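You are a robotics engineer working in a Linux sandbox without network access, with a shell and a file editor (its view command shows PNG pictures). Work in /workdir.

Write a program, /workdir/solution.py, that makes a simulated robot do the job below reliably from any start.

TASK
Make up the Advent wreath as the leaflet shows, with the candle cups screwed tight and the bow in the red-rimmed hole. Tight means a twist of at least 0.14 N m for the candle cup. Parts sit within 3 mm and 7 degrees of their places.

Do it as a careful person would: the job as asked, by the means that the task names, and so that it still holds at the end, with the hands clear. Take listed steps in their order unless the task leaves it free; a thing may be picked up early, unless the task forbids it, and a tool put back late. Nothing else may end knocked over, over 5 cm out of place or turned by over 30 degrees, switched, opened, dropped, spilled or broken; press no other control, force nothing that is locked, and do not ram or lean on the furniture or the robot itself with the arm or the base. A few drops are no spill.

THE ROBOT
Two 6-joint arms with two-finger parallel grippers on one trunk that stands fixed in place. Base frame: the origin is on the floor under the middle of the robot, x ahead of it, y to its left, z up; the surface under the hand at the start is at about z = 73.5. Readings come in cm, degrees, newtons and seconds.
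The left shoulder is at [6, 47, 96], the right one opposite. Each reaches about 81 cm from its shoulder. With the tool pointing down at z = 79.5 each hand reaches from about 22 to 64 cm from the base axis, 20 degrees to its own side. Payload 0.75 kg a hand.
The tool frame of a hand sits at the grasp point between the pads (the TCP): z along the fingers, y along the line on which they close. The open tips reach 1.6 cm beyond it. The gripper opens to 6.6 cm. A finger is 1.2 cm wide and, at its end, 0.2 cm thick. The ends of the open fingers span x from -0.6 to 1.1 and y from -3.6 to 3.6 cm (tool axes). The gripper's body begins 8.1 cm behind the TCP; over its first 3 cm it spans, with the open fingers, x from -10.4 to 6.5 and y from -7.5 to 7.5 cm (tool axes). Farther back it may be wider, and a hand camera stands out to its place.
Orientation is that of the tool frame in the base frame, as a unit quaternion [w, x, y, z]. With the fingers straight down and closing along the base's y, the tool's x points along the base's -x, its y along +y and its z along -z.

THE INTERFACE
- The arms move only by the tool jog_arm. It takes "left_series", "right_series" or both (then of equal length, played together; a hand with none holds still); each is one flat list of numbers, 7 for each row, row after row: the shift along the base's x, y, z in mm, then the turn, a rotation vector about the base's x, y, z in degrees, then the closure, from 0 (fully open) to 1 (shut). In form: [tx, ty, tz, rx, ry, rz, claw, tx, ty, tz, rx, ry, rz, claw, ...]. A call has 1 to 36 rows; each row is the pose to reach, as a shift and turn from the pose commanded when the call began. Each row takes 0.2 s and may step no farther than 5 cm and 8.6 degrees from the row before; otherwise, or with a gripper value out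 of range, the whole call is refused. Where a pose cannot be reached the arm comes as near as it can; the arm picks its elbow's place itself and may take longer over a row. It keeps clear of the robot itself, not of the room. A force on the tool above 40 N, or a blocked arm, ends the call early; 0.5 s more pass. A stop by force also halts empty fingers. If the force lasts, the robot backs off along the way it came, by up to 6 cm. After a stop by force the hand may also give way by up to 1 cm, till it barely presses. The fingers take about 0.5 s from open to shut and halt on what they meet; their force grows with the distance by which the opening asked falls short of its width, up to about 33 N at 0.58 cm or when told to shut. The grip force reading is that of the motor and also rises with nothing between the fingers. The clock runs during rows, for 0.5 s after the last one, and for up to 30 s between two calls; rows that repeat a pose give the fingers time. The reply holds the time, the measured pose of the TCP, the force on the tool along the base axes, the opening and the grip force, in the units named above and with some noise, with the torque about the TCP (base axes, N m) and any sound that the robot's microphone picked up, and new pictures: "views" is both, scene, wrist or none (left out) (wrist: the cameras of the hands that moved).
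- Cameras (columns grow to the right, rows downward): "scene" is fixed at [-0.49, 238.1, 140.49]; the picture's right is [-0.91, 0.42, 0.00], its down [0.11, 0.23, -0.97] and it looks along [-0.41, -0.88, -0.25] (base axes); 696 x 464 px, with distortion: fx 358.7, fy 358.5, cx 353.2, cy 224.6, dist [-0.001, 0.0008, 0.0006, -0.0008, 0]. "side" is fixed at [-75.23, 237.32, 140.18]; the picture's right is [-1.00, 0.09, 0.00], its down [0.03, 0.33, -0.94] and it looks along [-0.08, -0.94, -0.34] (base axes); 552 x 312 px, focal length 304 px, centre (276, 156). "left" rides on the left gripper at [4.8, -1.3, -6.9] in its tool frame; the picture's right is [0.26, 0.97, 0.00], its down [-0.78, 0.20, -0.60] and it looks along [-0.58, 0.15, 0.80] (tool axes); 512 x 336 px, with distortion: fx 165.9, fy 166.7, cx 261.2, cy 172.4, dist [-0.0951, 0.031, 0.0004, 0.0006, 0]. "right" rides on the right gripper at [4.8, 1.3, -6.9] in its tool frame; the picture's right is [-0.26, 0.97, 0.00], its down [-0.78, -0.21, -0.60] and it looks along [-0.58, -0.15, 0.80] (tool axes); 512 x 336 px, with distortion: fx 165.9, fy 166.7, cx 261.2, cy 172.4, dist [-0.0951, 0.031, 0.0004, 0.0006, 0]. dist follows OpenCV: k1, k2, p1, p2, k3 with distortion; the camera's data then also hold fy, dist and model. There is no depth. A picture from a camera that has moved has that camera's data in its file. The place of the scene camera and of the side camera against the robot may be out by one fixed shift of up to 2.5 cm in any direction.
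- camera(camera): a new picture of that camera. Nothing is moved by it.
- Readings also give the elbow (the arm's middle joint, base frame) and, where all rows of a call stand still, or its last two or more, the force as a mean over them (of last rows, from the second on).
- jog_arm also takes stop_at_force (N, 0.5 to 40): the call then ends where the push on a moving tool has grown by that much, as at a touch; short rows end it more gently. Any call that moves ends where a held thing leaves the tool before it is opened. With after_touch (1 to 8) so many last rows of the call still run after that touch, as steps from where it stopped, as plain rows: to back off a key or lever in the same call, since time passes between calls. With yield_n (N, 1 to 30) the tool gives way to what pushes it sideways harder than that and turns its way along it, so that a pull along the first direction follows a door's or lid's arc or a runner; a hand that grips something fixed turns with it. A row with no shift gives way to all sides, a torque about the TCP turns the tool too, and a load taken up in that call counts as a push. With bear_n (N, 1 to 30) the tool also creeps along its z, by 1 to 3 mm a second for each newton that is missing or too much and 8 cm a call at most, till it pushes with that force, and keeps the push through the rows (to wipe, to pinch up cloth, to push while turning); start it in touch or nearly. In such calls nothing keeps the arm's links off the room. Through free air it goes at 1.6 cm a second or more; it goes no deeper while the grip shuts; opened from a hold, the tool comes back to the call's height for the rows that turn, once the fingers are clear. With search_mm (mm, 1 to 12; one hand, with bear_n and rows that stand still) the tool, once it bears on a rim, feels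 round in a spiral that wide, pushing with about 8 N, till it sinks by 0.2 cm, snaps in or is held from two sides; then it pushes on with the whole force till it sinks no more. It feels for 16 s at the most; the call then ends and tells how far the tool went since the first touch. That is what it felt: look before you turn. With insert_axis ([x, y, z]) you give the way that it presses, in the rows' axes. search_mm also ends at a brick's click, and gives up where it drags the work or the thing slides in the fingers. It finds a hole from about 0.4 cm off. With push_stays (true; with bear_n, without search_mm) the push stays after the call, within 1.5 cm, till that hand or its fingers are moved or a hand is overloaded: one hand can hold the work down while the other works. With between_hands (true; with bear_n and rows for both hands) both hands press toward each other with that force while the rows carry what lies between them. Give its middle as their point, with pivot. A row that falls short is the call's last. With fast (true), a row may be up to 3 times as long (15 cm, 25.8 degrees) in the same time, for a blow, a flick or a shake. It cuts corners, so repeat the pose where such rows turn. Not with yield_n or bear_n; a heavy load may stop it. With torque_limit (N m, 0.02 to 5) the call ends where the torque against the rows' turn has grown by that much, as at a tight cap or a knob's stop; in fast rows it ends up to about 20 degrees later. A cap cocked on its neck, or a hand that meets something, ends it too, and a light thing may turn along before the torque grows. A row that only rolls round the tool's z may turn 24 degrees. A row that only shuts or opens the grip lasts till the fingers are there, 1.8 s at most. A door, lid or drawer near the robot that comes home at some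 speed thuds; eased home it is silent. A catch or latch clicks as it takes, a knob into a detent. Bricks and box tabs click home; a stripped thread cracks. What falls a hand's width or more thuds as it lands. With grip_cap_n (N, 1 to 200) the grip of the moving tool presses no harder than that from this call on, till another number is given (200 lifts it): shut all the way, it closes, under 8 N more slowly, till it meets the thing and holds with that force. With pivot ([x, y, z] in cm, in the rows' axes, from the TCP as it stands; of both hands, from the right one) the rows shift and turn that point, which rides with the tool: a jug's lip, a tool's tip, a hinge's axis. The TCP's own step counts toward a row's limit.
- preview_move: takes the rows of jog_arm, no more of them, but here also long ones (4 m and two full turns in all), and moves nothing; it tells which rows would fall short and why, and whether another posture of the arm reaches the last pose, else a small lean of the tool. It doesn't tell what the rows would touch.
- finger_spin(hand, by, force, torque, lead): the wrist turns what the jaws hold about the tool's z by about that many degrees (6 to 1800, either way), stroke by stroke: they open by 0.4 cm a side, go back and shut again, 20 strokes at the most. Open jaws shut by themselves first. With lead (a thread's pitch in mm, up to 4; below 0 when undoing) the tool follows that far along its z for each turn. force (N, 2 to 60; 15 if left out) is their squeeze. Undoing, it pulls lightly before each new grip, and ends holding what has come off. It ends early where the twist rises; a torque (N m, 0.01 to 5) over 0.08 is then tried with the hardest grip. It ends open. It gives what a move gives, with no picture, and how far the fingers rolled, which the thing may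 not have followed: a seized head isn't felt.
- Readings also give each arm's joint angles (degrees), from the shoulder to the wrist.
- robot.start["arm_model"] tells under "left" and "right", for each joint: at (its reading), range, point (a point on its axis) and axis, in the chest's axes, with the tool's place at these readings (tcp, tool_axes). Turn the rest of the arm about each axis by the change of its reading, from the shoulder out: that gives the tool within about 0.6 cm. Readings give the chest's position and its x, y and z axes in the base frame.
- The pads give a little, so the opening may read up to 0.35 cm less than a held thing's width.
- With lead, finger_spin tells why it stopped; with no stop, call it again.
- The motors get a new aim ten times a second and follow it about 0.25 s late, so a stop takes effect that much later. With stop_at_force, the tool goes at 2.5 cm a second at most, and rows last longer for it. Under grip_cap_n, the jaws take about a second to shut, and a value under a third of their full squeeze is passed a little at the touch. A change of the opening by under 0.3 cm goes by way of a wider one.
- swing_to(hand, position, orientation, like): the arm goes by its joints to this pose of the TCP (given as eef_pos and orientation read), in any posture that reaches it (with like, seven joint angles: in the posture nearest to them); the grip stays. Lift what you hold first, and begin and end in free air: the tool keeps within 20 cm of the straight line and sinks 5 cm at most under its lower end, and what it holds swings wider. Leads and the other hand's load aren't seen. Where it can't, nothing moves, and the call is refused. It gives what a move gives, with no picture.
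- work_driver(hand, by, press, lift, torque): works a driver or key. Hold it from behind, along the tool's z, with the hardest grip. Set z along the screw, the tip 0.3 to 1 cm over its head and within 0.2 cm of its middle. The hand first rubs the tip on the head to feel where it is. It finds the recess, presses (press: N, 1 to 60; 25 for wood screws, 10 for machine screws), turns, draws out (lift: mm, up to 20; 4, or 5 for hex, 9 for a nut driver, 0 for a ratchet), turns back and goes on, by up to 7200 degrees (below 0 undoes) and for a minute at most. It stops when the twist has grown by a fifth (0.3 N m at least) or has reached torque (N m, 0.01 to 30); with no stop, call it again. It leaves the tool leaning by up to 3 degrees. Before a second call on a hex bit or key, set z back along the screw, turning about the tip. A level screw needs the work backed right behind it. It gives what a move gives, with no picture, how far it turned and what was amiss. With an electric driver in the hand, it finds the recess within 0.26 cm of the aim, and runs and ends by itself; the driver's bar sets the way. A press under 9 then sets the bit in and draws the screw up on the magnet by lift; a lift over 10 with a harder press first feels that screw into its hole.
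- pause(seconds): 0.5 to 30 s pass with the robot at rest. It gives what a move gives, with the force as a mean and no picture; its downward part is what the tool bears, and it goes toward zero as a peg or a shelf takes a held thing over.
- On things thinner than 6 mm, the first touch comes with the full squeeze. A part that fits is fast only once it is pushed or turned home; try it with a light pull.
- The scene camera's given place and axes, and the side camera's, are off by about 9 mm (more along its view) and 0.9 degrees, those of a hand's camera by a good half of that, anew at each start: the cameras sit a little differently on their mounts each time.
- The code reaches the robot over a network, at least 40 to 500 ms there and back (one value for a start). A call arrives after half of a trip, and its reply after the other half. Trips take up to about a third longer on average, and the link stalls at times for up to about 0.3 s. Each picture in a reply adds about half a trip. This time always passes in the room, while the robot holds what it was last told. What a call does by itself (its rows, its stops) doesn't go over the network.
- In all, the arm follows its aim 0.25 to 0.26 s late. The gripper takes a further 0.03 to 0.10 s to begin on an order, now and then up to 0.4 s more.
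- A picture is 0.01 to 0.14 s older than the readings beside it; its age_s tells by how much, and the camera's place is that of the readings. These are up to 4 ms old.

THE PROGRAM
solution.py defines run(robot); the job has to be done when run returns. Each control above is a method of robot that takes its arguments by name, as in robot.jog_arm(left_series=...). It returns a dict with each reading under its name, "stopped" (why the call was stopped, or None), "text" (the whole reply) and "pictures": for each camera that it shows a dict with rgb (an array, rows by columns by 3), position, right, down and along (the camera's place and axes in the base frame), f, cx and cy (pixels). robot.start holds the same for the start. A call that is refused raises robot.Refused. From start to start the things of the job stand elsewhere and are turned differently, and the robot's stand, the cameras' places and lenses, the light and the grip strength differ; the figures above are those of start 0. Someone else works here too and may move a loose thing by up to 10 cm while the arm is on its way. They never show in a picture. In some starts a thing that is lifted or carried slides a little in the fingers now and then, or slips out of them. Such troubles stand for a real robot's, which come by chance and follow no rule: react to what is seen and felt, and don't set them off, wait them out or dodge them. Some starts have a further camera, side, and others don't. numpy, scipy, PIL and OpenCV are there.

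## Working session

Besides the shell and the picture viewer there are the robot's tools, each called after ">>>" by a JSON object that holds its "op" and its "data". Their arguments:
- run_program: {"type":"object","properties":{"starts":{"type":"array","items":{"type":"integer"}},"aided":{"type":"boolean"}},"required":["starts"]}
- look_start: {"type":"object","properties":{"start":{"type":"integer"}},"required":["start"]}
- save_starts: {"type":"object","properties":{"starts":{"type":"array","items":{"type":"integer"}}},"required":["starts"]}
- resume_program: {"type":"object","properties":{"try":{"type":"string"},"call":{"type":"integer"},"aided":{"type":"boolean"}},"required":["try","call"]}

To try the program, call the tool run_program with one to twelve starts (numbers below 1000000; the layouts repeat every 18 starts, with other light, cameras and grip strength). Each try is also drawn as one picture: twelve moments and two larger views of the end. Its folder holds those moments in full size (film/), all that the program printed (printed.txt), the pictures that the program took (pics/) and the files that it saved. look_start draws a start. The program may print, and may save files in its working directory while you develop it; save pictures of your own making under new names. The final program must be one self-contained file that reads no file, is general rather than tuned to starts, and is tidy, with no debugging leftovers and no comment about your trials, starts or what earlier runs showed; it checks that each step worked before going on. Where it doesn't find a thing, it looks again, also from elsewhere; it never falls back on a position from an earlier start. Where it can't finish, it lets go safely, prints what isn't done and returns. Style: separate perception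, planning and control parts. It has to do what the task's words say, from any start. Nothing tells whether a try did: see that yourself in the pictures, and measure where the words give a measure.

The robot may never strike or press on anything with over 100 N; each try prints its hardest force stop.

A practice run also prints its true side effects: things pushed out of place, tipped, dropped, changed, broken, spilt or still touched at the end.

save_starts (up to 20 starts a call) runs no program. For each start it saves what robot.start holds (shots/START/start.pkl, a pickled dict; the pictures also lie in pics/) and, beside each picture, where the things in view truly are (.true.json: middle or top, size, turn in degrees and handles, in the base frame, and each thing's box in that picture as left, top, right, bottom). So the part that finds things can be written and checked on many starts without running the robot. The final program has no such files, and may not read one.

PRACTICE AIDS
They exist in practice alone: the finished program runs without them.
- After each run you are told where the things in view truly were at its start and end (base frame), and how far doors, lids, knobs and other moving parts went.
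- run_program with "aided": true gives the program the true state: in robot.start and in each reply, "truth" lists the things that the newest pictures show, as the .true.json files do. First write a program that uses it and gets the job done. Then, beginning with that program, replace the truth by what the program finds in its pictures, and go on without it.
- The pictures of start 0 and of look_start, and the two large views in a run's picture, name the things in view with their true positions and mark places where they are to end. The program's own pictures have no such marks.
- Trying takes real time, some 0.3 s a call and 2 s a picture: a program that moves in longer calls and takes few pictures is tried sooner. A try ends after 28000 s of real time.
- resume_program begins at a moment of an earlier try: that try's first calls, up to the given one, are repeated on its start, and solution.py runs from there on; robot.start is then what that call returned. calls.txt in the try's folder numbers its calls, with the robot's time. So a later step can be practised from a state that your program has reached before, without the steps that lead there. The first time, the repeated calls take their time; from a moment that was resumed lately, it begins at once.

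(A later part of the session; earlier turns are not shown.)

```bash
cd /workdir; cat src/50_planning.py src/60_control.py
```

```text
# ======================================================================
# Planning: grips, viewpoints and routes
# ======================================================================

OPEN = 6.6
# For each kind: heights to grip at, leans of the hand that show the camera its foot (the best first), the grip's
# force, the tilt at which it rests on the board, and how far it goes into its place.
Handling = collections.namedtuple("Handling", "heights leans squeeze rest depth")
PICK_LEANS = (45, 52, 38, 60, 67)
CANDLE_LEANS = (45, 35, 25, 55, 65)
HANDLING = {
    "cup": Handling((2.9,), (0, 12, -12, 24, -24, 35), 20, 0, 0.75),
    "bow": Handling((3.1,), PICK_LEANS, 40, 52, 2.2),
    "cone": Handling((3.55,), PICK_LEANS, 40, 88, 2.2),
    "gold": Handling((4.22,), PICK_LEANS, 20, 72, 2.2),
    "red": Handling((4.22,), PICK_LEANS, 20, 72, 2.2),
    "purple": Handling((5.5, 7, 8.5, 10), CANDLE_LEANS, 20, 0, 2.2),
    "pink": Handling((5.5, 7, 8.5, 10), CANDLE_LEANS, 20, 0, 2.2),
}
CAMERA = np.array([4.8, 0.0, -6.9])
STAND_OFF = 4.5
Move = collections.namedtuple("Move", "cost side part grip pose goal")


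def width_of(kind):
    shape = SHAPES[kind]
    return 2 * float(shape.radius(HANDLING[kind].heights[0] - shape.middle))


def opening(kind):
    return min(round(width_of(kind) + 1.1, 1), OPEN)


def way_out(axes):
    """The direction in which open fingers leave what lies between them."""
    return unit(UP - axes[..., 1] * axes[..., 2, 1, None] - axes[..., 2])


@functools.cache
def grips_for(kind, seating):
    """Ways to hold a part, as its pose in the tool frame, and a cost for each."""
    shape, handling = SHAPES[kind], HANDLING[kind]
    points, radii = hand_spheres(round(width_of(kind) + 0.7, 1))
    grips, costs = [], []
    leans = handling.leans if seating else range(-120, 121, 15)
    for lean, height, back in itertools.product(leans, handling.heights, (0, 0.45, 0.9)):
        axis = np.array([-np.sin(lean * RAD), 0, -np.cos(lean * RAD)])
        grip = Part(kind, [0.15 * (kind != "cup"), 0, back] + (shape.middle - height) * axis, axis)
        sight = grip.foot - 2 * axis - CAMERA
        if np.all(grip.distance(points) > radii - 0.1) and (not seating or sight[0] < 0.08 * sight[2]):
            grips.append(grip)
            costs.append(1.5 * back ** 2 + seating * abs(lean - leans[0]) / (12 if kind == "cup" else 40))
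    return grips, np.array(costs)


class Planner:
    """Chooses hand poses that the arms reach in a good posture and clear of everything."""

    SPINS = np.arange(0, 360, 15)

    def __init__(self, arms, world):
        self.arms, self.world = arms, world
        self.leeway = 0.15

    def body(self, side, q, gap, held=None):
        """Spheres round an arm, its hand and what that holds, for many postures."""
        places, axes, joints, _ = self.arms.kinematics[side].chain(q)
        centres, radii = hand_spheres(round(gap, 1))
        if held is not None:
            centres, radii = (np.concatenate(pair) for pair in zip((centres, radii), held.spheres()))
        shares = np.linspace(0.2, 1, 5)[:, None]
        links = [joints[:, None, i] + shares * (joints[:, None, i + 1] - joints[:, None, i]) for i in (1, 2)]
        points = np.concatenate([places[:, None] + centres @ np.swapaxes(axes, 1, 2), *links], axis=1)
        return points, np.r_[radii, [5.0] * 5, [4.0] * 5]

    def arm_distance(self, side, points):
        """From an arm as it stands."""
        (theirs,), radii = self.body(side, self.arms.joints(side)[None], self.arms.gap(side), self.arms.held[side])
        distance = np.full(len(points), 50.0)
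        near = np.all((points > theirs.min(axis=0) - 12) & (points < theirs.max(axis=0) + 12), axis=1)
        if near.any():
            distance[near] = (cdist(points[near], theirs) - radii).min(axis=1)
        return distance

    def clearance(self, side, q, gap, held=None, without=(), give=0.0):
        points, radii = self.body(side, q, gap, held)
        flat = points.reshape(-1, 3)
        distance = np.minimum(self.world.distance(flat, without, give), self.arm_distance(other(side), flat) - 1.0)
        return (distance.reshape(len(q), -1) - radii).min(axis=1)

    def posture(self, side, q):
        """A cost that keeps the arm from its limits and from a straight elbow or wrist."""
        cost = (1.5 * ramp(q[..., 2], 50, 24) + ramp(q[..., 2], 135, 160) + 1.5 * ramp(q[..., 4], 40, 18)
                + np.abs(q[..., 3]) / 120 + ramp(np.abs(q[..., 5]), 140, 175))
        allowed = self.arms.kinematics[side].allows(q, 9) & (q[..., 2] > 24) & (q[..., 2] < 160) & (q[..., 4] > 18)
        return np.where(allowed, cost, np.inf)

    def joints(self, side, places, axes):
        return self.arms.kinematics[side].solutions(places, axes)[0]

    def work_cost(self, side, places, axes, gap, without):
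        """Cost of many poses for taking or leaving a part, with the ways in and out."""
        back = way_out(axes)
        stations = [self.joints(side, places + shift, axes) for shift in (0, 1.5 * back, STAND_OFF * back, 2.5 * UP, 5 * UP)]
        postures = np.array([self.posture(side, q) for q in stations])
        cost = np.where((axes[:, 2, 2] < -0.2) & np.isfinite(postures).all(axis=0), postures[0], np.inf)
        room = np.full(len(cost), 0.8)
        for q in stations:
            live = np.flatnonzero(np.isfinite(cost) & (room > -self.leeway))
            if len(live):
                room[live] = np.minimum(room[live], self.clearance(side, q[live], gap, None, without, 0.25))
        return np.where(room > -self.leeway, cost + 4 * (0.8 - room) ** 2, np.inf)

    def best_poses(self, side, part, grips, without=(), watch=None, like=None):
        """For each grip, the cost, place and axes of the best hand pose round a part; the camera may have to see a
        point, and the axes to stay like given ones."""
        own = frame(np.array([grip.axis for grip in grips]), [0.0, 1.0, 0.0])
        spins = self.SPINS if like is None else self.SPINS / 2 - 90
        start = frame(part.axis, None if like is None else like[:, 1])
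        axes = ((start @ about_z(spins)) @ np.swapaxes(own, 1, 2)[:, None]).reshape(-1, 3, 3)
        places = part.centre - apply(axes, np.repeat([grip.centre for grip in grips], len(spins), axis=0))
        cost = self.work_cost(side, places, axes, opening(part.kind), without)
        if like is not None:
            cost += np.tile(np.abs(spins) / 20 + 0.5 * (spins != 0), len(grips))
        live = np.flatnonzero(np.isfinite(cost))
        if watch is not None and len(live):
            cameras = places[live] + axes[live] @ CAMERA + (HANDLING[part.kind].depth + 0.5) * UP
            cost[live] += 6 * ramp(self.sight_room(cameras, watch), 0.6, 0.0)
        best = np.argmin(cost.reshape(len(grips), -1), axis=1) + len(spins) * np.arange(len(grips))
        return cost[best], places[best], axes[best]

    def sight_room(self, cameras, target, arm=None, without=()):
        """How far the lines from cameras to a target stay from everything."""
        steps = np.linspace(2.2, norm(cameras - target), 12).T
        points = (target + steps[..., None] * unit(cameras - target)[:, None]).reshape(-1, 3)
        room = self.world.distance(points, without)
        if arm is not None:
            room = np.minimum(room, self.arm_distance(arm, points))
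        return room.reshape(len(cameras), -1).min(axis=1)

    def seating(self, side, site, grips, like=None):
        """Best poses in which a hand leaves a part at its site."""
        kind = grips[0].kind
        seat = self.world.seat(site, kind)
        mouth = seat.foot + HANDLING[kind].depth * UP
        return self.best_poses(side, seat.moved(0.6 * (kind in PICKS) * UP, np.eye(3)), grips, (), mouth, like)

    def carry(self, side, part, grips, costs, goal=None):
        """The best move that takes a part with one of some grips, each with its further cost."""
        usable = np.flatnonzero(np.isfinite(costs))
        if not len(usable):
            return Move(np.inf, side, part, None, None, goal)
        cost, places, axes = self.best_poses(side, part, [grips[index] for index in usable], (part,))
        best = np.argmin(cost + costs[usable])
        return Move(cost[best] + costs[usable[best]], side, part, grips[usable[best]], (places[best], axes[best]), goal)

    def rests(self, part):
        """Poses on the board, in or beside the wreath, in which a part may be put down for a new grip."""
        tilt = HANDLING[part.kind].rest
        spots = [(0, 0), (-3, 0), (0, 3.5), (0, -3.5), (3, 0), (-13, 15), (-13, -15), (-3, 21), (-3, -21)]
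        for spot, azimuth in itertools.product(spots, range(0, 360, 45) if tilt else [0]):
            axis = heading(azimuth) * np.sin(tilt * RAD) + UP * np.cos(tilt * RAD)
            rest = Part(part.kind, [*(self.world.centre[:2] + spot), self.world.board + part.shape.depth(axis)], axis)
            points, radii = rest.spheres()
            points[:, 2] = self.world.board + 2.4
            if np.all(self.world.distance(points, (part,)) > np.minimum(radii + 1.0, 2.3)):
                yield rest

    def next_move(self, site, parts):
        """The best move of one of some parts to a site or, if none gets there, to where it can be gripped anew."""
        grips, costs = grips_for(parts[0].kind, True)
        at_site = {side: costs + self.seating(side, site, grips)[0] for side in SIDES}

        def direct(part):
            return min((self.carry(side, part, grips, at_site[side]) for side in SIDES), key=lambda move: move.cost)

        best = min(map(direct, parts), key=lambda move: move.cost)
        if best.cost < 8:
            return best
        any_grips, any_costs = grips_for(parts[0].kind, False)
        takes = [(side, part, *self.best_poses(side, part, any_grips, (part,))) for side in SIDES for part in parts]
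        takes = sorted(takes, key=lambda take: np.min(take[2] + any_costs))[:3]
        onward = [(direct(rest).cost + norm(rest.centre - self.world.centre) / 15, rest) for rest in self.rests(parts[0])]
        for further, rest in sorted(onward, key=lambda pair: pair[0]):
            for side, part, cost, places, axes in takes:
                usable = np.flatnonzero(further + 2.5 + cost + any_costs < best.cost)
                if len(usable):
                    total = further + 2.5 + (cost + any_costs)[usable] + self.best_poses(
                        side, rest, [any_grips[index] for index in usable], (part,))[0]
                    index = usable[np.argmin(total)]
                    if total.min() < best.cost:
                        best = Move(total.min(), side, part, any_grips[index], (places[index], axes[index]), rest)
        return best if np.isfinite(best.cost) else None

    def outlooks(self, side, targets, sights, distances):
        """Postures, at random, whose camera sees targets from given directions clear of the fingers, with costs."""
        count = len(sights)
        rays = unit(np.c_[-np.tan(RANDOM.uniform(6, 18, count) * RAD), RANDOM.uniform(-0.3, 0.3, count), np.ones(count)])
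        axes = frame(-sights, scatter(1, count)) @ np.swapaxes(frame(rays), 1, 2)
        cameras = targets + sights * distances[:, None]
        q = self.joints(side, cameras - axes @ self.arms.calibration.mount(side)[0], axes)
        cost = self.posture(side, q) + np.abs(q - self.arms.joints(side)).max(axis=1) / 150
        live = np.flatnonzero(np.isfinite(cost))
        if len(live):
            room = self.clearance(side, q[live], self.arms.gap(side))
            cost[live] = np.where(room > 0.8, cost[live] + ramp(room, 2, 0.8), np.inf)
        return q, cameras, axes, np.nan_to_num(cost, nan=np.inf, posinf=np.inf)

    def vantage(self, side, target, distance, dislike, without=()):
        """A posture from which a hand sees a target; dislike gives a cost to each direction from the target."""
        sights = unit(scatter(1, 20000))
        sights = sights[sights[:, 2] > 0.25]
        sights = sights[RANDOM.choice(np.argsort(dislike(sights))[:len(sights) // 2], 7000)]
        distances = distance * RANDOM.uniform(1, 1.7, len(sights))
        q, cameras, _, cost = self.outlooks(side, target, sights, distances)
        cost = 0.5 * cost + dislike(sights) + 4 * (distances / distance - 1)
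        live = np.argsort(cost)[:600]
        cost = cost[live] + 8 * ramp(self.sight_room(cameras[live], target, other(side), without), 0.7, 0.0)
        return q[live[np.argmin(cost)]] if np.isfinite(cost.min()) else None

    def survey_pose(self, side, points, need):
        """The posture that shows most of what needs seeing, which points it shows, and their need's sum."""
        count = 2500
        targets = points[RANDOM.choice(len(points), count, p=need / need.sum())] + scatter([4, 4, 0], count)
        sights = unit(UP + scatter([0.4, 0.4, 0], count))
        q, cameras, axes, cost = self.outlooks(side, targets, sights, RANDOM.uniform(22, 32, count))
        offsets = points - cameras[:, None]
        x, y, z = np.moveaxis(offsets @ axes, -1, 0)
        shown = ((x < -0.02 * z) & (x > -0.45 * z) & (np.abs(y) < 0.9 * z)) * ramp(norm(offsets), 42, 30) * ramp(
            -unit(offsets)[..., 2], 0.55, 0.75)
        gain = np.minimum(shown, need).sum(axis=1) / (1 + 0.1 * cost)
        return q[gain.argmax()], shown[gain.argmax()], gain.max()

    def route(self, side, goal):
        """Postures between which an arm moves straight in its joints to reach a goal untouched; None if there are none."""
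        arm, gap, held = self.arms.kinematics[side], self.arms.gap(side), self.arms.held[side]
        ends = np.array([self.arms.joints(side), goal])
        places, axes = arm.forward(ends)
        shifts = [length * way for way in (UP, -axes[..., 2], unit(arm.shoulder - places + 30 * UP)) for length in (4, 8, 14)]
        lifted = np.vstack([self.joints(side, places + shift, axes) for shift in shifts])
        shares = RANDOM.uniform(0, 1, (60, 1))
        between = ends[0] + shares * (ends[1] - ends[0]) + RANDOM.normal(size=(60, 6)) * [12, 12, 15, 10, 15, 10] - [0, 12, 0, 0, 0, 0]
        nodes = np.vstack([lifted, between])
        nodes = np.vstack([ends, nodes[np.isfinite(self.posture(side, nodes))]])
        rooms = self.clearance(side, nodes, gap, held)

        def free(a, b):
            path = np.linspace(nodes[a], nodes[b], 3 + int(np.abs(nodes[a] - nodes[b]) @ [1, 1, 0.8, 0.3, 0.4, 0.2] / 1.2))
            from_ends = norm(arm.forward(path)[0][:, None] - places)
            return np.all(self.clearance(side, path, gap, held) > np.minimum(
                1.5, (rooms[:2] - 0.25 + 0.25 * from_ends).min(axis=1)))

        lengths = 15 + norm((nodes[:, None] - nodes) * [1, 1, 1, 0.4, 0.5, 0.3])
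        cramped = 2 + np.flatnonzero(rooms[2:] < 1.0)
        lengths[cramped] = lengths[:, cramped] = 0
        checked = set()
        for _ in range(400):
            distance, towards = dijkstra(lengths, indices=1, return_predecessors=True)
            if not np.isfinite(distance[0]):
                break
            way = [0]
            while way[-1] != 1:
                way.append(towards[way[-1]])
            for a, b in zip(way, way[1:]):
                if (a, b) not in checked and not free(a, b):
                    lengths[a, b] = lengths[b, a] = 0
                    break
                checked.add((a, b))
            else:
                return nodes[way[1:]]
        return None


# ======================================================================
# Control: moving the arms in true coordinates
# ======================================================================

class Arms:
    """Turns true joint paths into rows, allowing for zero errors, sag and the joints' dead band."""

    SAG = np.array([0.17, 0.15])
    DEAD_BAND = np.array([0.27, 0.12, 0.38, 0.12, 0.12, 0.25])
    LOADED_BAND = 0.085
    ROWS = 24

    def __init__(self, robot, kinematics, calibration):
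        self.robot, self.kinematics, self.calibration = robot, kinematics, calibration
        self.reply = robot.start
        self.aim = {side: self.reading(side) - self.sag(side, self.reading(side)) for side in SIDES}
        self.claw = dict.fromkeys(SIDES, 0.0)
        self.held = dict.fromkeys(SIDES)

    def reading(self, side):
        """Joint readings, sharpened by the finer reading of the tool's place."""
        q = np.array(self.reply[side + "_joint angles"], float)[Kinematics.MOVING]
        place, _, pivots, spins = self.kinematics[side].chain(q)
        jacobian = np.cross(spins, place - pivots).T * RAD
        miss = np.array(self.reply[side + "_eef_pos"]) - place
        return q + jacobian.T @ np.linalg.solve(jacobian @ jacobian.T + 0.1 * np.eye(3), miss)

    def joints(self, side):
        q = self.reading(side)
        return q + self.calibration.joint_error(side, q)

    def pose(self, side):
        return self.kinematics[side].forward(self.joints(side))

    def gap(self, side):
        return self.reply[side + "_finger_gap"]

    def force(self, side):
        return np.array(self.reply[side + "_wrist_force"])

    def sag(self, side, q):
        return np.r_[0, self.SAG * self.kinematics[side].load(q), 0, 0, 0]

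    def dead_band(self, side, q):
        return self.DEAD_BAND + np.r_[0, self.LOADED_BAND * abs(self.kinematics[side].load(q)[0]), 0, 0, 0, 0]

    def resync(self, side):
        """Bring the idea of the commanded joints within the dead band of where the arm rests."""
        q = self.reading(side)
        rest, room = q - self.sag(side, q), self.dead_band(side, q) + 0.1
        self.aim[side] = np.clip(self.aim[side], rest - room, rest + room)

    def views(self):
        pictures = self.reply["pictures"]
        return {side: self.calibration.adopt(View(pictures[side], side, self.reading(side), self.gap(side)))
                for side in SIDES if side in pictures}

    def look(self, sides):
        """Pictures from some hands, once they stand still."""
        still = {side + "_series": 2 * ([0.0] * 6 + [self.claw[side]]) for side in sides}
        self.reply = self.robot.jog_arm(**still, views="wrist")
        return self.views()

    def commands(self, side, path):
        """Commanded joints that bring the true joints along a path."""
        q = self.reading(side)
        play = self.aim[side] - q + self.sag(side, q)
        commands = []
        for true in path:
            wanted = true - self.calibration.joint_error(side, true)
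            step = wanted - q
            share = np.clip(np.abs(step) / 0.08, 0, 1)
            play = play + share * (np.sign(step) * self.dead_band(side, wanted) - play)
            q = wanted
            commands.append(q - self.sag(side, q) + play)
        return commands

    def subdivide(self, side, commands, pace):
        """Add commands in between so that no row is longer than the pace allows."""
        forward = self.kinematics[side].forward
        dense, previous = [], self.aim[side]
        for q in commands:
            fine = np.linspace(previous, q, 2 + int(np.abs(q - previous).max() / 2))
            poses = [forward(point) for point in fine]
            cost = np.cumsum([0] + [max(norm(b[0] - a[0]) / 4.5, norm(turn_vector(b[1] @ a[1].T)) / 7.8,
                                        np.abs(fine[1] - fine[0]).max() / 10) / pace
                                    for a, b in zip(poses, poses[1:])]) + 1e-6 * np.arange(len(fine))
            shares = np.interp(np.linspace(0, cost[-1], 1 + int(np.ceil(cost[-1])))[1:], cost,
                               np.linspace(0, 1, len(fine)))
            dense += [previous + share * (q - previous) for share in shares]
            previous = q
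        return dense

    def follow(self, side, path, pace=1.0, settle=1, picture=False, learn=0.5, **options):
        """Run a true joint path; in free air, learn from where it ends. Returns False if it was stopped."""
        forward = self.kinematics[side].forward
        commands = self.subdivide(side, self.commands(side, path), pace)
        commands += commands[-1:] * settle
        for first in range(0, len(commands), self.ROWS):
            chunk = commands[first:first + self.ROWS]
            origin, axes = forward(self.aim[side])
            series = [float(value) for place, turned in map(forward, chunk)
                      for value in (*(10 * (place - origin)), *turn_vector(turned @ axes.T), self.claw[side])]
            if picture and first + self.ROWS >= len(commands):
                options["views"] = "wrist"
            self.reply = self.robot.jog_arm(**{side + "_series": series}, **options)
            self.aim[side] = chunk[-1]
            if self.reply["stopped"]:
                self.resync(side)
                return False
        self.aim[side] = self.aim[side] - learn * np.clip(path[-1] - self.joints(side), -1.5, 1.5)
        return True

    def line(self, side, place, axes=None, step=1.5):
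        """True joint path along a straight line from the present pose, or None if it leaves the reach."""
        origin, start = self.pose(side)
        spin = np.zeros(3) if axes is None else turn_vector(axes @ start.T)
        count = int(np.ceil(max(norm(place - origin) / step, norm(spin) / 6, 1e-3)))
        path, previous = [], self.joints(side)
        for share in np.arange(1, count + 1) / count:
            previous = self.kinematics[side].inverse(origin + share * (place - origin), turn(share * spin) @ start,
                                                     previous)
            if previous is None:
                return None
            path.append(previous)
        return path

    def point(self, side, local):
        place, axes = self.pose(side)
        return place + axes @ local

    def run_up(self, side):
        """A way back from the present pose such that no joint has to reverse from there to the final descent."""
        place, _, pivots, spins = self.kinematics[side].chain(self.joints(side))
        by_shift = np.linalg.inv(np.vstack([np.cross(spins, place - pivots).T, spins.T]))[:, :3]
        out = unit((pivots[3] - pivots[0]) * [1, 1, 0])
        ways = [0.8 * UP + 0.35 * (a * out + b * np.cross(UP, out)) for a in (1, -1) for b in (1, -1)]
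        descent = by_shift @ UP
        return max(ways, key=lambda way: np.tanh(100 * by_shift @ way)[1:5] @ (descent[1:5] * [1, 0.5, 1, 1]))

    def approach(self, side, goal, local=np.zeros(3), tolerance=0.035, tries=3):
        """Bring a point that rides with the tool exactly to a goal, by pure shifts that all go one way."""
        back = self.run_up(side)
        for _ in range(tries):
            step = goal + back - self.point(side, local)
            self.follow(side, self.line(side, self.pose(side)[0] + step + 0.9 * back, step=9)
                        + self.line(side, self.pose(side)[0] + step, step=9), pace=0.25, settle=0, learn=0.0)
            for share in (0.6, 0.7, 0.8, 0.8, 0.8):
                miss = goal - self.point(side, local)
                if norm(miss[:2]) < tolerance and miss[2] > -0.1 or miss @ back > 0:
                    break
                self.nudge(side, share * miss * [1, 1, miss[2] < 0], hold=1)
            miss = goal - self.point(side, local)
            self.resync(side)
            if norm(miss[:2]) < 1.5 * tolerance:
                break
        return miss

    def nudge(self, side, shift=(0, 0, 0), spin=(0, 0, 0), rows=1, hold=0, **options):
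        """Plain rows from the commanded pose, for work in contact."""
        shift, spin = np.asarray(shift, float), np.asarray(spin, float)
        shares = np.minimum(np.arange(1, rows + hold + 1) / rows, 1)
        series = [float(value) for share in shares for value in (*(10 * share * shift), *(share * spin),
                                                                  self.claw[side])]
        place, axes = self.kinematics[side].forward(self.aim[side])
        aim = self.kinematics[side].inverse(place + shift, turn(spin) @ axes, self.aim[side])
        if aim is not None:
            self.aim[side] = aim
        self.reply = self.robot.jog_arm(**{side + "_series": series}, **options)
        if self.reply["stopped"] or "bear_n" in options:
            self.resync(side)
        return self.reply

    def set_gap(self, side, gap, hold=1, **options):
        self.claw[side] = float(np.clip(1 - gap / OPEN, 0, 1))
        return self.nudge(side, hold=hold, **options)

    def slide(self, side, shift, pace=0.4, **options):
        """Shift the tool along a straight line. Returns False if it can't or was stopped."""
        path = self.line(side, self.pose(side)[0] + shift)
        return path is not None and self.follow(side, path, pace, **options)

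    def lower(self, side, local, depth, lag):
        """Go down in small steps till a point has sunk by a depth or trails its command by a lag. Returns how far."""
        start, asked, sunk = self.point(side, local)[2], 0.0, 0.0
        while sunk < depth and asked - sunk < lag:
            self.nudge(side, -0.25 * UP, rows=2)
            asked, sunk = asked + 0.25, start - self.point(side, local)[2]
            trace("      lower", asked, round(sunk, 2), self.point(side, local), self.force(side), self.gap(side))  # dev
        return sunk
```

```bash
cd /workdir; cat src/70_task.py
```

```text
# ======================================================================
# The job
# ======================================================================

TABLE = 73.5
# The leaflet's steps in their order, as sites and the parts that go there; far sites come before near ones.
STEPS = [(8, "cup"), (5, "cup"), (12, "cup"), (1, "cup"), (0, "bow"),
         (9, "cone"), (11, "cone"), (4, "cone"), (2, "cone"), (7, "gold"), (6, "gold"), (10, "red"), (3, "red"),
         (8, "purple"), (5, "purple"), (12, "pink"), (1, "purple")]
KIT = collections.Counter(kind for _, kind in STEPS)
OUTWARD = {"left": 1, "right": -1}


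class Trouble(Exception):
    """Something went otherwise than planned, and the step has to begin afresh."""


class Job:
    def __init__(self, robot):
        self.kinematics = {side: Kinematics(robot.start, side) for side in SIDES}
        self.calibration = Calibration(self.kinematics, TABLE)
        self.arms = Arms(robot, self.kinematics, self.calibration)
        self.troubles = Trouble, robot.Refused
        self.homes = {side: self.kinematics[side].inverse([28, 36 * OUTWARD[side], TABLE + 29], tool_axes(0))
                      for side in SIDES}
        self.world = self.planner = None
        self.white = {}

    # ---- Getting about

    def travel(self, side, goal, picture=False):
        """Go to a posture round whatever is in the way."""
        route = self.planner.route(side, goal)
        if route is None:
            raise Trouble("no way to move the %s arm" % side)
        pace = 1.0 if self.arms.held[side] is None else 0.7
        for leg, posture in enumerate(route, 1):
            last = leg == len(route)
            if not self.arms.follow(side, [posture], pace, settle=2 * last, picture=picture and last):
                raise Trouble(self.arms.reply["stopped"])
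        trace("    travel", side, len(route), goal.round(), (self.arms.joints(side) - goal).round(1))  # dev
        if np.abs(self.arms.joints(side) - goal).max() > 6:
            raise Trouble("the %s arm fell short" % side)
        self.check_grip(side)

    def reach(self, side, place, axes, picture=False):
        goal = self.planner.joints(side, place, axes)
        if np.isnan(goal).any():
            raise Trouble("out of reach")
        self.travel(side, goal, picture)

    def slide(self, side, shift, pace=0.4, **options):
        if not self.arms.slide(side, shift, pace, **options):
            raise Trouble(self.arms.reply["stopped"] or "out of reach")
        self.check_grip(side)

    def park(self, side):
        if np.abs(self.arms.joints(side) - self.homes[side]).max() > 5:
            self.travel(side, self.homes[side])

    def check_grip(self, side):
        held = self.arms.held[side]
        if held is not None and self.arms.gap(side) < 0.55 * width_of(held.kind):
            raise Trouble("the %s slipped out" % held.kind)

    # ---- Looking

    def seen(self, views):
        """Views with their material maps, and with the other hand's fingers masked."""
        return {side: covered(prepared(view, self.white[side]),
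                              finger_hulls(*self.arms.pose(other(side)), self.arms.gap(other(side))))
                for side, view in views.items()}

    def look_from(self, side, posture):
        if posture is None:
            raise Trouble("nowhere to look from")
        self.arms.claw[side] = 0.9
        self.travel(side, posture, picture=True)
        return self.seen(self.arms.views())[side]

    def calibrate(self):
        """Find the wreath, and learn each arm's errors by looking at its marks from many sides."""
        arms, calibration = self.arms, self.calibration
        views = list(arms.views().values())
        for view in views:
            calibration.observe(view)

        def glance(side, place, axes):
            posture = self.kinematics[side].inverse(place, axes)
            if posture is not None and arms.follow(side, [posture], settle=2, picture=True):
                views.append(arms.views()[side])
                calibration.observe(views[-1])

        for side, out in OUTWARD.items():
            arms.follow(other(side), [self.homes[other(side)]])
            arms.claw[side] = 0.6
            for x, y, azimuth in itertools.product((34, 40), (5, -8, 18), (0, -50)):
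                if not calibration.found:
                    glance(side, [x, out * y, TABLE + 30], tool_axes(out * azimuth))
            for x, y, z, azimuth, lean, roll in (
                    (-5, 8, 20.5, 0, 0, 0), (-5, 8, 18.5, -110, 0, 0), (-7, 3, 15.5, 45, 0, 0), (-10, 4, 12.5, -30, 20, 0),
                    (-2, -1, 14.5, -50, 28, 0), (-6, 14, 16.5, 0, 0, -25), (-12, 14, 17.5, 0, 0, 18)):
                if calibration.found:
                    glance(side, calibration.values[:3] + [x, out * y, z],
                           about_z(out * azimuth) @ about(0, out * roll) @ tool_axes(0, lean))
        arms.follow("right", [self.homes["right"]])
        if not calibration.found:
            raise Trouble("the wreath is not to be seen")
        self.world = World(calibration)
        self.planner = Planner(arms, self.world)
        middle = self.world.centre - World.RIM * UP
        self.white = {side: board_chroma([view for view in views if view.side == side], middle) for side in SIDES}
        return [prepared(calibration.locate(view), self.white[view.side]) for view in views]

    def scan(self, centre=None, radius=0.0):
        """Views that together show the whole table, or what lies round a centre, from at least two sides."""
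        world = self.world
        points = world.level(1.0)[::14, ::14].reshape(-1, 3)
        reaches = np.array([norm((points - self.kinematics[side].shoulder)[:, :2]) for side in SIDES])
        wanted = (reaches.min(axis=0) < 74) & (world.fixed_distance(points + 4 * UP) > 0)
        if centre is not None:
            wanted &= norm((points - centre)[:, :2]) < radius
        views = []
        for index, side in enumerate(SIDES):
            mine = points[wanted & (reaches.argmin(axis=0) == index)]
            need = np.full(len(mine), 2.6)
            self.park(other(side))
            for _ in range(12):
                if need.sum() < max(0.15 * len(mine), 8):
                    break
                posture, shown, gain = self.planner.survey_pose(side, mine, need)
                if gain < 4:
                    break
                views.append(self.look_from(side, posture))
                need = np.maximum(need - shown, 0)
        return views

    def missing(self):
        known = self.world.parts() + [held for held in self.arms.held.values() if held is not None]
        return KIT - collections.Counter(part.kind for part in known)

    def survey(self, views):
        views = views + self.scan()
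        self.world.map_leaflet(views)
        self.world.loose = detect(views, self.world, KIT, self.world.area)
        self.world.map_ground(views)
        trace("survey", len(views), self.missing(), keep=(views, copy.deepcopy(self.world)))  # dev

    def search(self, centre=None, radius=14.0):
        """Look for the parts that aren't accounted for, round a centre or everywhere."""
        views = self.scan(centre, radius)
        if views:
            self.world.loose += detect(views, self.world, self.missing(), self.world.area)
        trace("search", centre, len(views), self.missing(), keep=(views, copy.deepcopy(self.world)))  # dev

    def inspect(self, side, part):
        """A part's pose from two close views."""
        views = []

        def dislike(sights):
            apart = sum(4 * ramp(angle_between(sights, view.place - part.centre), 60, 15) for view in views)
            return apart + ((angle_between(sights, UP) - (55 if part.kind in CANDLES else 35)) / 18) ** 2

        self.park(other(side))
        for _ in range(2):
            views.append(self.look_from(side, self.planner.vantage(side, part.centre, 13 + part.shape.middle, dislike, (part,))))
        found = fit_resting(part.kind, views, part.centre, self.world)
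        trace("  inspect", part.kind, found.centre, found.centre - part.centre, round(found.tilt), round(found.quality, 2), keep=(views, found))  # dev
        self.world.loose.remove(part)
        if found.quality < 0.28 or any(rival.distance(found.centre) < 0 for rival in self.world.parts()):
            self.search(part.centre)
            raise Trouble("the %s is no longer there" % part.kind)
        self.world.loose.append(found)
        return found

    def find_wreath(self):
        """Measure anew where the wreath lies."""
        world = self.world
        views = self.scan(world.centre, 20)
        world.centre = ring_centre(views, world)
        for slide, twist in ((0.6, 30), (0.6, 4)):
            shift, turned = fit_wreath(views, world, slide, twist)
            world.centre, world.yaw = world.centre + shift, world.yaw + turned
        trace("  wreath", world.centre, world.yaw)  # dev

    # ---- Taking and leaving parts

    def take(self, site, kind):
        """Pick up a part for a site. Returns the move that it was gripped for."""
        arms, world = self.arms, self.world
        if not any(part.kind == kind for part in world.loose):
            self.search()
        move = self.plan(site, [part for part in world.loose if part.kind == kind])
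        move = self.plan(site, [self.inspect(move.side, move.part)])
        side, part, (place, axes) = move.side, move.part, move.pose
        trace("  move", side, round(move.cost, 1), move.grip.centre, move.grip.axis, move.goal and move.goal.centre)  # dev
        self.park(other(side))
        arms.claw[side] = 1 - opening(kind) / OPEN
        self.reach(side, place + STAND_OFF * way_out(axes), axes, picture=True)
        view = self.seen(arms.views())[side]
        shift, fits = offset_of(part, view, 0.7)
        trace("  pregrasp", shift, round(fits, 2), keep=([view], part.moved(shift, np.eye(3))))  # dev
        if fits < 0.15:
            raise Trouble("the %s has moved" % kind)
        place = place + shift * [1, 1, 0.5]
        for back in (1.8, 0.0):
            self.slide(side, place + back * way_out(axes) - arms.pose(side)[0], 0.3, learn=0.8 * (back > 0))
        trace("  at", arms.pose(side)[0] - place, arms.force(side))  # dev
        arms.set_gap(side, 0, hold=3, grip_cap_n=HANDLING[kind].squeeze)
        trace("  gap", arms.gap(side), arms.reply[side + "_grasp_force"])  # dev
        if not 0.7 < arms.gap(side) / width_of(kind) < 1.2:
            raise Trouble("the fingers missed the %s" % kind)
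        world.loose.remove(part)
        arms.held[side] = move.grip
        self.slide(side, 5 * UP, 0.25)
        return move

    def plan(self, site, parts):
        for self.planner.leeway in (0.15, 0.5, 1.0):
            move = self.planner.next_move(site, parts) if parts else None
            if move is not None:
                return move
        raise Trouble("no part within reach")

    def let_go(self, side):
        """Open the fingers and draw them away."""
        arms = self.arms
        arms.set_gap(side, min(arms.gap(side) + 1.2, OPEN), hold=2)
        arms.held[side] = None
        arms.resync(side)
        self.slide(side, STAND_OFF * way_out(arms.pose(side)[1]), 0.3)

    def put_down(self, side, rest):
        """Set the held part on the board."""
        arms, world = self.arms, self.world
        tool = arms.pose(side)
        views = list(self.seen(arms.look([side])).values())
        found = fit_held(arms.held[side].moved(*tool), views, tool, 0.6)
        trace("  in hand", found.within(*tool).centre - arms.held[side].centre, angle_between(found.within(*tool).axis, arms.held[side].axis), round(found.quality, 2), keep=(views, found))  # dev
        if found.quality > 0.3 and found.kind in PICKS:
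            arms.held[side] = found.within(*tool)
        held = arms.held[side]
        for lift in (0.0, 0.4, 0.8, 1.5):
            (cost,), (place,), (axes,) = self.planner.best_poses(side, rest.moved(lift * UP, np.eye(3)), [held])
            if np.isfinite(cost):
                break
        else:
            raise Trouble("no way to put the %s down" % held.kind)
        self.reach(side, place + 4 * UP, axes)
        self.slide(side, place + 0.9 * UP - arms.pose(side)[0], 0.3, learn=0)
        arms.lower(side, np.zeros(3), 2.2 + lift, 0.3)
        part = held.moved(*arms.pose(side))
        world.loose.append(Part(part.kind, np.r_[part.centre[:2], rest.centre[2]], rest.axis))
        self.let_go(side)

    # ---- Fitting parts to the wreath

    def sightings(self, side, site, part):
        """Both hands' views, lined up on a site, and how far the site lies from where it was thought to be."""
        views = self.seen(self.arms.look(SIDES))
        own, far = views[side], views[other(side)]
        target = self.world.topmost(site)
        shifts, fits = zip(*(offset_of(target, covered(view, part.hull(0.12)), 1.0) for view in (own, far)))
        trace("    site", shifts[0], shifts[1], np.round(fits, 2), keep=([own, far], target, part, shifts, self.arms.pose(side)))  # dev
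        if min(fits) < 0.2:
            return None, None
        sight, far_sight = (unit(target.centre - view.place) for view in (own, far))
        across = np.vstack([basis(far_sight), UP])
        offset = shifts[0] + sight * np.linalg.lstsq(
            across @ sight[:, None], across @ (shifts[1] - shifts[0]) - [0, 0, shifts[1][2]], rcond=None)[0]
        far.place = far.place + basis(far_sight).T @ basis(far_sight) @ (offset - shifts[1])
        return [own, far], offset

    def measure(self, side, site, spread):
        """Measure the held part against its site. Returns the site's offset, as this hand's readings have it."""
        arms = self.arms
        expected = arms.held[side].moved(*arms.pose(side))
        views, offset = self.sightings(side, site, expected)
        if views is None:
            raise Trouble("the site is not where it was")
        found = fit_held(expected, views, views[0].tool, spread)
        trace("    held", "foot", found.foot - expected.foot, "tilt", round(found.tilt, 1), "q", round(found.quality, 2), "offset", offset, keep=(views, found))  # dev
        if found.quality < 0.2:
            raise Trouble("the %s sits askew in the fingers" % found.kind)
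        arms.held[side] = found.within(*views[0].tool)
        return offset

    def hover(self, side, site, offset, like=None):
        """Bring the held part upright over its site, where its own camera sees both."""
        held = self.arms.held[side]
        (cost,), _, (axes,) = self.planner.seating(side, site, [held], like)
        if not np.isfinite(cost):
            raise Trouble("the %s can't be put in as it is held" % held.kind)
        foot = self.mouth(site, held.kind) + offset + 1.8 * UP
        if held.kind == "cup":
            foot += 2.0 * unit((held.foot - CAMERA) @ axes.T * [1, 1, 0])
        self.reach(side, foot - axes @ held.foot, axes)

    def mouth(self, site, kind):
        return self.world.seat(site, kind).foot + HANDLING[kind].depth * UP

    def watch(self, side, site):
        """Post the other hand where it sees the site and the held part's foot from a second side."""
        arms = self.arms
        target = self.mouth(site, arms.held[side].kind) + 0.5 * UP
        place, axes = arms.pose(side)
        own = azimuth_of(place + axes @ CAMERA - target)

        def dislike(sights):
            return ((angle_between(sights, UP) - 58) / 11) ** 2 + 4 * np.cos((azimuth_of(sights) - own) * RAD) ** 2

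        posture = self.planner.vantage(other(side), target, 14, dislike)
        if posture is None:
            raise Trouble("nowhere to watch from")
        arms.claw[other(side)] = 0.9
        self.travel(other(side), posture)

    def seat(self, side, site):
        """Put the held part into its site and let go of it."""
        arms = self.arms
        kind = arms.held[side].kind
        self.hover(side, site, 0)
        self.watch(side, site)
        offset, spread, close = 0, 0.8, False
        for attempt in range(12):
            offset = self.measure(side, site, spread)
            spread, held = 0.4, arms.held[side]
            mouth = self.mouth(site, kind) + offset
            if held.moved(*arms.pose(side)).tilt > 3.5:
                self.hover(side, site, offset, arms.pose(side)[1])
                close = False
                continue
            miss = mouth - arms.point(side, held.foot)
            trace("    miss", miss)  # dev
            if not close or norm(miss[:2]) > 0.04:
                trace("    approach", arms.approach(side, mouth + 0.55 * UP, held.foot))  # dev
            if not close and kind != "cup":
                close = True
                continue
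            if self.enter(side, mouth, held):
                break
            self.slide(side, 1.0 * UP, 0.2, learn=0)
            close = False
        else:
            raise Trouble("the %s won't go in" % kind)
        if kind == "cup":
            self.screw(side, mouth)
        self.let_go(side)
        return self.confirm(side, site, kind)

    def enter(self, side, mouth, held):
        """Lower a part that hovers over its mouth; False if it stands on the rim."""
        arms = self.arms
        depth = HANDLING[held.kind].depth
        above = arms.point(side, held.foot)[2] - mouth[2]
        if held.kind == "cup":
            trace("    cup sunk", arms.lower(side, held.foot, above + depth, 0.45) - above)  # dev
            return True
        if arms.lower(side, held.foot, above + 0.45, 0.33) < above + 0.45:
            return False
        arms.lower(side, held.foot, arms.point(side, held.foot)[2] - mouth[2] + depth, 0.6)
        return True

    def screw(self, side, mouth):
        pass

    def confirm(self, side, site, kind):
        """Look whether a part sits in its place."""
        seat = self.world.seat(site, kind)
        views = list(self.seen(self.arms.look(SIDES)).values())
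        found, _ = fit(kind, views, seat.centre + scatter(0.4), unit(UP + scatter(0.15)),
                       lambda centres, axes: -norm(centres - seat.centre) ** 2)
        trace("  confirm", found.centre - seat.centre, round(found.tilt, 1), round(found.quality, 2), keep=(views, found))  # dev
        self.world.seated.setdefault(site, []).append(kind)
        return True

    def recover(self):
        """After trouble: bring both arms to a known state, with nothing in the fingers."""
        arms = self.arms
        for side in SIDES:
            arms.resync(side)
            place = arms.pose(side)[0]
            if arms.claw[side] == 1 or place[2] < self.world.board + 8:
                arms.set_gap(side, min(arms.gap(side) + 1.2, OPEN), hold=2)
                arms.slide(side, STAND_OFF * way_out(arms.pose(side)[1]), 0.3)
            arms.held[side] = None

    def fill(self, site, kind):
        for _ in range(5):
            try:
                trace("STEP", site, kind)  # dev
                move = self.take(site, kind)
                if move.goal is not None:
                    self.put_down(move.side, move.goal)
                elif self.seat(move.side, site):
                    return True
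            except self.troubles as trouble:
                trace("  TROUBLE", trouble)  # dev
                self.recover()
        return False

    def make_up(self):
        self.survey(self.calibrate())
        for site, kind in STEPS:
            self.fill(site, kind)


def run(robot):
    Job(robot).make_up()
```

```bash
cd /workdir/dev; cat tr.py x1.py calls.py viz.py build.py plan0.py rep.py
```

```text
import pickle as _pk, traceback as _tb, time as _time
np.set_printoptions(precision=2,suppress=True,linewidth=220)
_LOG=open('dev.log','w'); _KEEP=open('keep.pkl','wb'); _R=[None]; _N=[0]
def _plain(x):
    if isinstance(x,View):
        d={k:v for k,v in x.__dict__.items() if k not in('maps','rgb','clear')}; d['png']=cv2.imencode('.png',x.rgb)[1]; d['clearpng']=cv2.imencode('.png',x.clear)[1]; return ('View',d)
    if isinstance(x,Part): return ('Part',(x.kind,x.centre,x.axis,x.quality))
    if isinstance(x,World): return ('World',{k:_plain(v) for k,v in x.__dict__.items() if k!='cells'})
    if isinstance(x,(list,tuple)): return [_plain(v) for v in x]
    return x
def trace(*a,keep=None):
    tag=''
    if keep is not None:
        tag='#%d'%_N[0]; _N[0]+=1; _pk.dump((a[0].strip(),_plain(keep),_R[0].job.white,_R[0].truth),_KEEP); _KEEP.flush()
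    print('[%d]'%_R[0].n,*[('%.2f'%x if isinstance(x,float) else x) for x in a],tag,file=_LOG,flush=True)
class Rec:
    def __init__(s,robot):
        s._r=robot; s.start=robot.start; s.Refused=robot.Refused; s.n=0; s.truth=None; s.pics=0; s.log=open('calls.pkl','wb')
    def __getattr__(s,n):
        f=getattr(s._r,n)
        def g(**kw):
            s.n+=1; r=f(**kw); s.pics+=len(r.get('pictures') or ())
            if r.get('pictures') and r.get('truth'): s.truth=r['truth']
            _pk.dump((s.n,n,kw,{k:v for k,v in r.items() if k not in('pictures','truth')}),s.log)
            if r.get('stopped') or 'sound' in r['text'] or 'short' in r['text']: trace('      !!',' / '.join(l for l in r['text'].split('\n') if not l.startswith(('left_','right_','chest','time')))[:300])
            return r
        return g
def true_of(name,near):
    T=_R[0].truth or []; T=T['things'] if isinstance(T,dict) else T
    t=[x for x in T if name in x['name']]
    if not t: return None
    x=min(t,key=lambda x:norm(np.array(x['centre'])-near)); return x['centre'],x['yaw'],x['tilt']
def exp(job): job.make_up()
def run(robot):
    _R[0]=robot=Rec(robot); t0=_time.time()
    try:
        robot.job=job=Job(robot); exp(job)
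    except Exception: trace(_tb.format_exc()); print(_tb.format_exc()[-200:])
    trace('END calls',robot.n,'pics',robot.pics,'wall',round(_time.time()-t0),'cpu',round(_time.process_time())); robot.log.close()
def _screw(self,side,mouth):
    arms=self.arms; kin=self.kinematics[side]
    def st(tag):
        arms.look([other(side)]); trace('    ',tag,arms.pose(side)[0]-mouth,arms.force(side),arms.reply[side+'_wrist_torque'],true_of('cup',mouth),true_of('ring',mouth))
    st('start'); place,axes=arms.pose(side); q0=arms.joints(side)
    def path(a0,a1,dz0,dz1):
        return [kin.inverse(mouth+about_z(a)@(place-mouth)+dz*UP,about_z(a)@axes,q0) for a,dz in zip(np.linspace(a0,a1,9)[1:],np.linspace(dz0,dz1,9)[1:])]
    ok=[a for a in range(-90,91,15) if (lambda q:np.isfinite(self.planner.posture(side,q)) and abs(q[5]-q0[5])<150 and self.planner.clearance(side,q[None],3.8)[0]>-0.3)(self.planner.joints(side,mouth+about_z(a)@(place-mouth),about_z(a)@axes))]
    lo,hi=min(ok),max(ok); trace('    range',lo,hi); at=0; z=0
    for k in range(12):
        if at>lo:
            done=arms.follow(side,path(at,lo,z-0.2,z-0.3),pace=0.8,settle=0,learn=0,torque_limit=0.2)
            now=turn_vector(arms.pose(side)[1]@axes.T)[2]; st('turned %d %s'%(now-at,done)); at=now; z=arms.pose(side)[0][2]-place[2]
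            if not done and k>0: break
        arms.set_gap(side,3.8,hold=1); arms.resync(side)
        arms.follow(side,path(at,hi,z,z+0.05),settle=0,learn=0); at=hi
        arms.set_gap(side,0,hold=2)
Job.screw=_screw
def exp(job):
    job.survey(job.calibrate())
    for site,kind in [(1,'cup'),(5,'cup'),(0,'bow'),(9,'cone')]: job.fill(site,kind)
from sol import *
import pickle
np.set_printoptions(precision=2,suppress=True,linewidth=220)
def stream(f):
    out=[]
    with open(f,'rb') as h:
        while True:
            try: out.append(pickle.load(h))
            except EOFError: return out
ST=pickle.load(open('/workdir/shots/0/start.pkl','rb'))
KIN={s:Kinematics(ST,s) for s in SIDES}
def joints(r,s):
    q=np.array(r[s+'_joint angles'],float)[Kinematics.MOVING]
    place,_,piv,sp=KIN[s].chain(q); J=np.cross(sp,place-piv).T*RAD; miss=np.array(r[s+'_eef_pos'])-place
    return q+J.T@np.linalg.solve(J@J.T+0.1*np.eye(3),miss)
def tau(r,s):
    q=joints(r,s); place,_,piv,sp=KIN[s].chain(q)
    return np.cross(sp,place-piv)@np.array(r[s+'_wrist_force'])/100+sp@np.array(r[s+'_wrist_torque'])
def show(C,a,b,s):
    for n,name,kw,r,*_ in C[a-1:b]:
        p=C[n-2][3]; ser=kw.get(s+'_series')
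        if ser is None: continue
        row=np.array(ser[-7:-1]); q0=joints(p,s); place,_,piv,sp=KIN[s].chain(q0)
        J=np.vstack([np.cross(sp,place-piv).T*RAD*10,sp.T]); dq=np.linalg.solve(J,row)
        f=lambda v,k='%5.2f':' '.join(k%x for x in v)
        print(n,len(ser)//7,'cmd',f(row[:3],'%5.1f'),'got',f(10*(np.array(r[s+'_eef_pos'])-p[s+'_eef_pos']),'%5.1f'),'| dqc',f(dq[:5]),'| dq',f((joints(r,s)-q0)[:5]),'| tau',f(tau(r,s)[:5]))
    print(q0)
from cache import *
import time
KIND={'pine cone pick':'cone','red bauble pick':'red','gold bauble pick':'gold','bow pick':'bow','candle cup':'cup','purple candle':'purple','pink candle':'pink'}
KIT={'cup':4,'bow':1,'cone':4,'gold':2,'red':2,'purple':3,'pink':1}
def crop(v,c,half=4.5,size=190,parts=(),m=None):
    p=v.project(c); k=norm(v.project(c+0.1*basis(unit(c-v.place))[0])-p)*10; s=size/(2*half*k)
    M=np.array([[s,0,size/2-s*p[0]],[0,s,size/2-s*p[1]]])
    src=v.rgb[:,:,::-1] if m is None else cv2.cvtColor(v.maps[m],cv2.COLOR_GRAY2BGR)
    im=cv2.warpAffine(np.ascontiguousarray(src),M,(size,size),flags=cv2.INTER_CUBIC)
    if hasattr(v,'clear'):
        cl=cv2.warpAffine(v.clear,M,(size,size)); im[cl==0]=im[cl==0]*0.6+np.array([50,0,0])
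    for part in parts:
        px,out,pc,ln=outline_in(v,part.shape,part.centre[None],part.axis[None])
        for q in px[0][ln[0]>0]:
            q=M@[*q,1]; cv2.circle(im,tuple(np.int32(np.clip(q,-999,999)*4)),3,(255,255,0),-1,cv2.LINE_AA,2)
    return im
def loaded(run):
    kin,cal,V,T=load(run)
    b={s:board_chroma([v for v in V if v.side==s and v.i<=17],cal.values[:3]-3*UP) for s in SIDES}
    return kin,cal,[prepared(v,b[v.side]) for v in V],T
def worldmap(w,V,ppc=5):
    xs=np.arange(w.area[1,0],w.area[0,0],-1/ppc); ys=np.arange(w.area[1,1],w.area[0,1],-1/ppc)
    P=np.stack(np.broadcast_arrays(xs[:,None],ys[None],w.board+2),-1); acc=0;ww=1e-9
    for v in V:
        px=v.project(P); d=P-v.place; k=sample(v.clear,px)*(-d[...,2]/norm(d))**12/norm(d)**2
        acc=acc+sample(v.rgb,px)*k[...,None]; ww=ww+k
    im=np.uint8(acc/ww[...,None])[:,:,::-1].copy(); F=P.reshape(-1,3)
    def con(m,col): cv2.drawContours(im,cv2.findContours(np.uint8(m.reshape(P.shape[:2])),cv2.RETR_LIST,1)[0],-1,col,1)
    con(w.slab_distance(F,w.to_rack,w.board+2.5)<0.05,(0,0,255)); con(w.slab_distance(F,w.to_board,99)<0.05,(255,0,0)); con(w.fixed_distance(F)<0,(0,255,0))
    to=lambda p:(int((w.area[1,1]-p[1])*ppc),int((w.area[1,0]-p[0])*ppc))
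    for p in w.parts():
        cv2.line(im,to(p.centre),to(p.foot),(255,255,0),1); cv2.putText(im,'%s%d'%(p.kind[:2],p.tilt),to(p.centre+[2,2,0]),0,0.35,(0,0,0),1)
    return im
def tcentre(p): return p.foot+p.axis*(p.shape.middle+p.shape.top)/2
def compare(w,T):
    used=set()
    for t in T:
        k=KIND.get(t['name']); 
        if k is None: continue
        c=[(norm(tcentre(p)-t['centre']),i) for i,p in enumerate(w.loose) if p.kind==k]
        d,i=min(c) if c else (99,None)
        if d>2.5: print('   MISSING',k,t['centre'],t['tilt'])
        else:
            used.add(i); p=w.loose[i]
            if abs(p.tilt-t['tilt'])>14: print('   TILT',k,t['centre'],t['tilt'],round(p.tilt),round(p.quality,2))
    print('   extra',[(p.kind,p.centre,round(p.quality,2)) for i,p in enumerate(w.loose) if i not in used],'minq',round(min(p.quality for p in w.loose),2))
import sys,glob,re
src=''.join(open(f).read() for f in sorted(glob.glob('/workdir/src/*.py')))
open('/workdir/dev/sol.py','w').write(src+'\ndef trace(*a,**k): pass\n')
if sys.argv[1:]:
    out=src+'\n'+''.join(open('/workdir/dev/'+f).read() for f in sys.argv[1:])
else:
    out=''.join(l for l in src.splitlines(True) if not l.rstrip().endswith('# dev'))
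open('/workdir/solution.py','w').write(out)
from viz import *
class FakeArms:
    def __init__(s,kin,cal):
        s.kinematics,s.calibration=kin,cal; s.held=dict.fromkeys(SIDES)
        s.q={k:kin[k].inverse(np.array([28,36*g,102.]),tool_axes(0)) for k,g in zip(SIDES,(1,-1))}
    def joints(s,k): return s.q[k]
    def gap(s,k): return 0.5
def world_of(run):
    f=f'/tmp/w/{run}.world'
    if not os.path.exists(f):
        kin,cal,V,T=loaded(run); w=World(cal); w.map_leaflet(V); w.loose=detect(V,w,KIT,w.area); w.map_ground(V); compare(w,T)
        cal.sightings=[]; pickle.dump((kin,cal,w),open(f,'wb'))
    kin,cal,w=pickle.load(open(f,'rb'))
    for p in w.loose: p.shape=SHAPES[p.kind]
    return kin,cal,w
STEPS_=[(5,'cup'),(1,'cup'),(8,'cup'),(12,'cup'),(0,'bow'),(9,'cone'),(11,'cone'),(4,'cone'),(2,'cone'),(7,'gold'),(6,'gold'),(10,'red'),(3,'red'),(8,'purple'),(5,'purple'),(12,'pink'),(1,'purple')]
if __name__=='__main__':
  import sys
  for run in sys.argv[1:]:
    kin,cal,w=world_of(run); P=Planner(FakeArms(kin,cal),w); print(run,w.centre)
    for site,kind in STEPS_:
        for n in range(3):
            parts=[p for p in w.loose if p.kind==kind]
            if not parts: print(site,kind,'none'); break
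            t0=time.time(); m=P.next_move(site,parts)
            if m is None: print(site,kind,'NO MOVE',[(p.centre,round(p.tilt)) for p in parts]); break
            g=m.grip; print(site,kind,m.side[0],'%.1f'%m.cost,m.part.centre.round(),round(m.part.tilt),'lean',round(np.arctan2(-g.axis[0],-g.axis[2])/RAD),'h%.1f'%(-g.foot@g.axis),('relay',(m.goal.centre-w.centre)[:2].round()) if m.goal else '','%.0fs'%(time.time()-t0))
            w.loose.remove(m.part)
            if m.goal is None: break
            w.loose.append(m.goal)
        w.seated.setdefault(site,[]).append(kind)
from sol import *
import pickle
np.set_printoptions(precision=2,suppress=True,linewidth=200)
def replay(run,upto=None,observe=True):
    L=pickle.load(open(f'/workdir/runs/{run}/log.pkl','rb')); st=L[0][2]
    kin={s:Kinematics(st,s) for s in SIDES}; cal=Calibration(kin,73.5)
    class R: start=st
    arms=Arms(R,kin,cal); V=[]
    for i,(n,kw,r) in enumerate(L):
        if 'left_eef_pos' in r: arms.reply=r
        for s,v in arms.views(r).items() if 'pictures' in r else []:
            v.i=i; v.reply=arms.reply; V.append(v)
            if observe and (upto is None or i<=upto): cal.observe(v)
    for v in V: cal.locate(v)
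    return L,kin,cal,arms,V
def ortho(v,o,ex,ey,xr,yr,ppc=20,grid=1):
    xs=np.arange(xr[0],xr[1],1/ppc); ys=np.arange(yr[1],yr[0],-1/ppc)
    P=o+xs[None,:,None]*ex+ys[:,None,None]*ey; uv=v.project(P).astype(np.float32)
    im=cv2.remap(v.rgb,uv[...,0],uv[...,1],cv2.INTER_CUBIC)[:,:,::-1].copy(); g=im.copy()
    if grid:
      for x in range(int(np.ceil(xr[0])),int(xr[1])+1,grid): cv2.line(g,(int((x-xr[0])*ppc),0),(int((x-xr[0])*ppc),9999),(0,0,255) if x==0 else (255,255,0) if x%5==0 else (255,0,0))
      for y in range(int(np.ceil(yr[0])),int(yr[1])+1,grid): cv2.line(g,(0,int((yr[1]-y)*ppc)),(9999,int((yr[1]-y)*ppc)),(0,0,255) if y==0 else (255,255,0) if y%5==0 else (255,0,0))
    return cv2.addWeighted(im,0.75,g,0.25,0)
def tile(ims,cols,out='/workdir/view/s.png'):
    h=max(i.shape[0] for i in ims); w=max(i.shape[1] for i in ims)
    ims=[cv2.copyMakeBorder(i,0,h-i.shape[0]+2,0,w-i.shape[1]+2,0) for i in ims]
    while len(ims)%cols: ims.append(np.zeros_like(ims[0]))
    cv2.imwrite(out,np.vstack([np.hstack(ims[i:i+cols]) for i in range(0,len(ims),cols)]))
```

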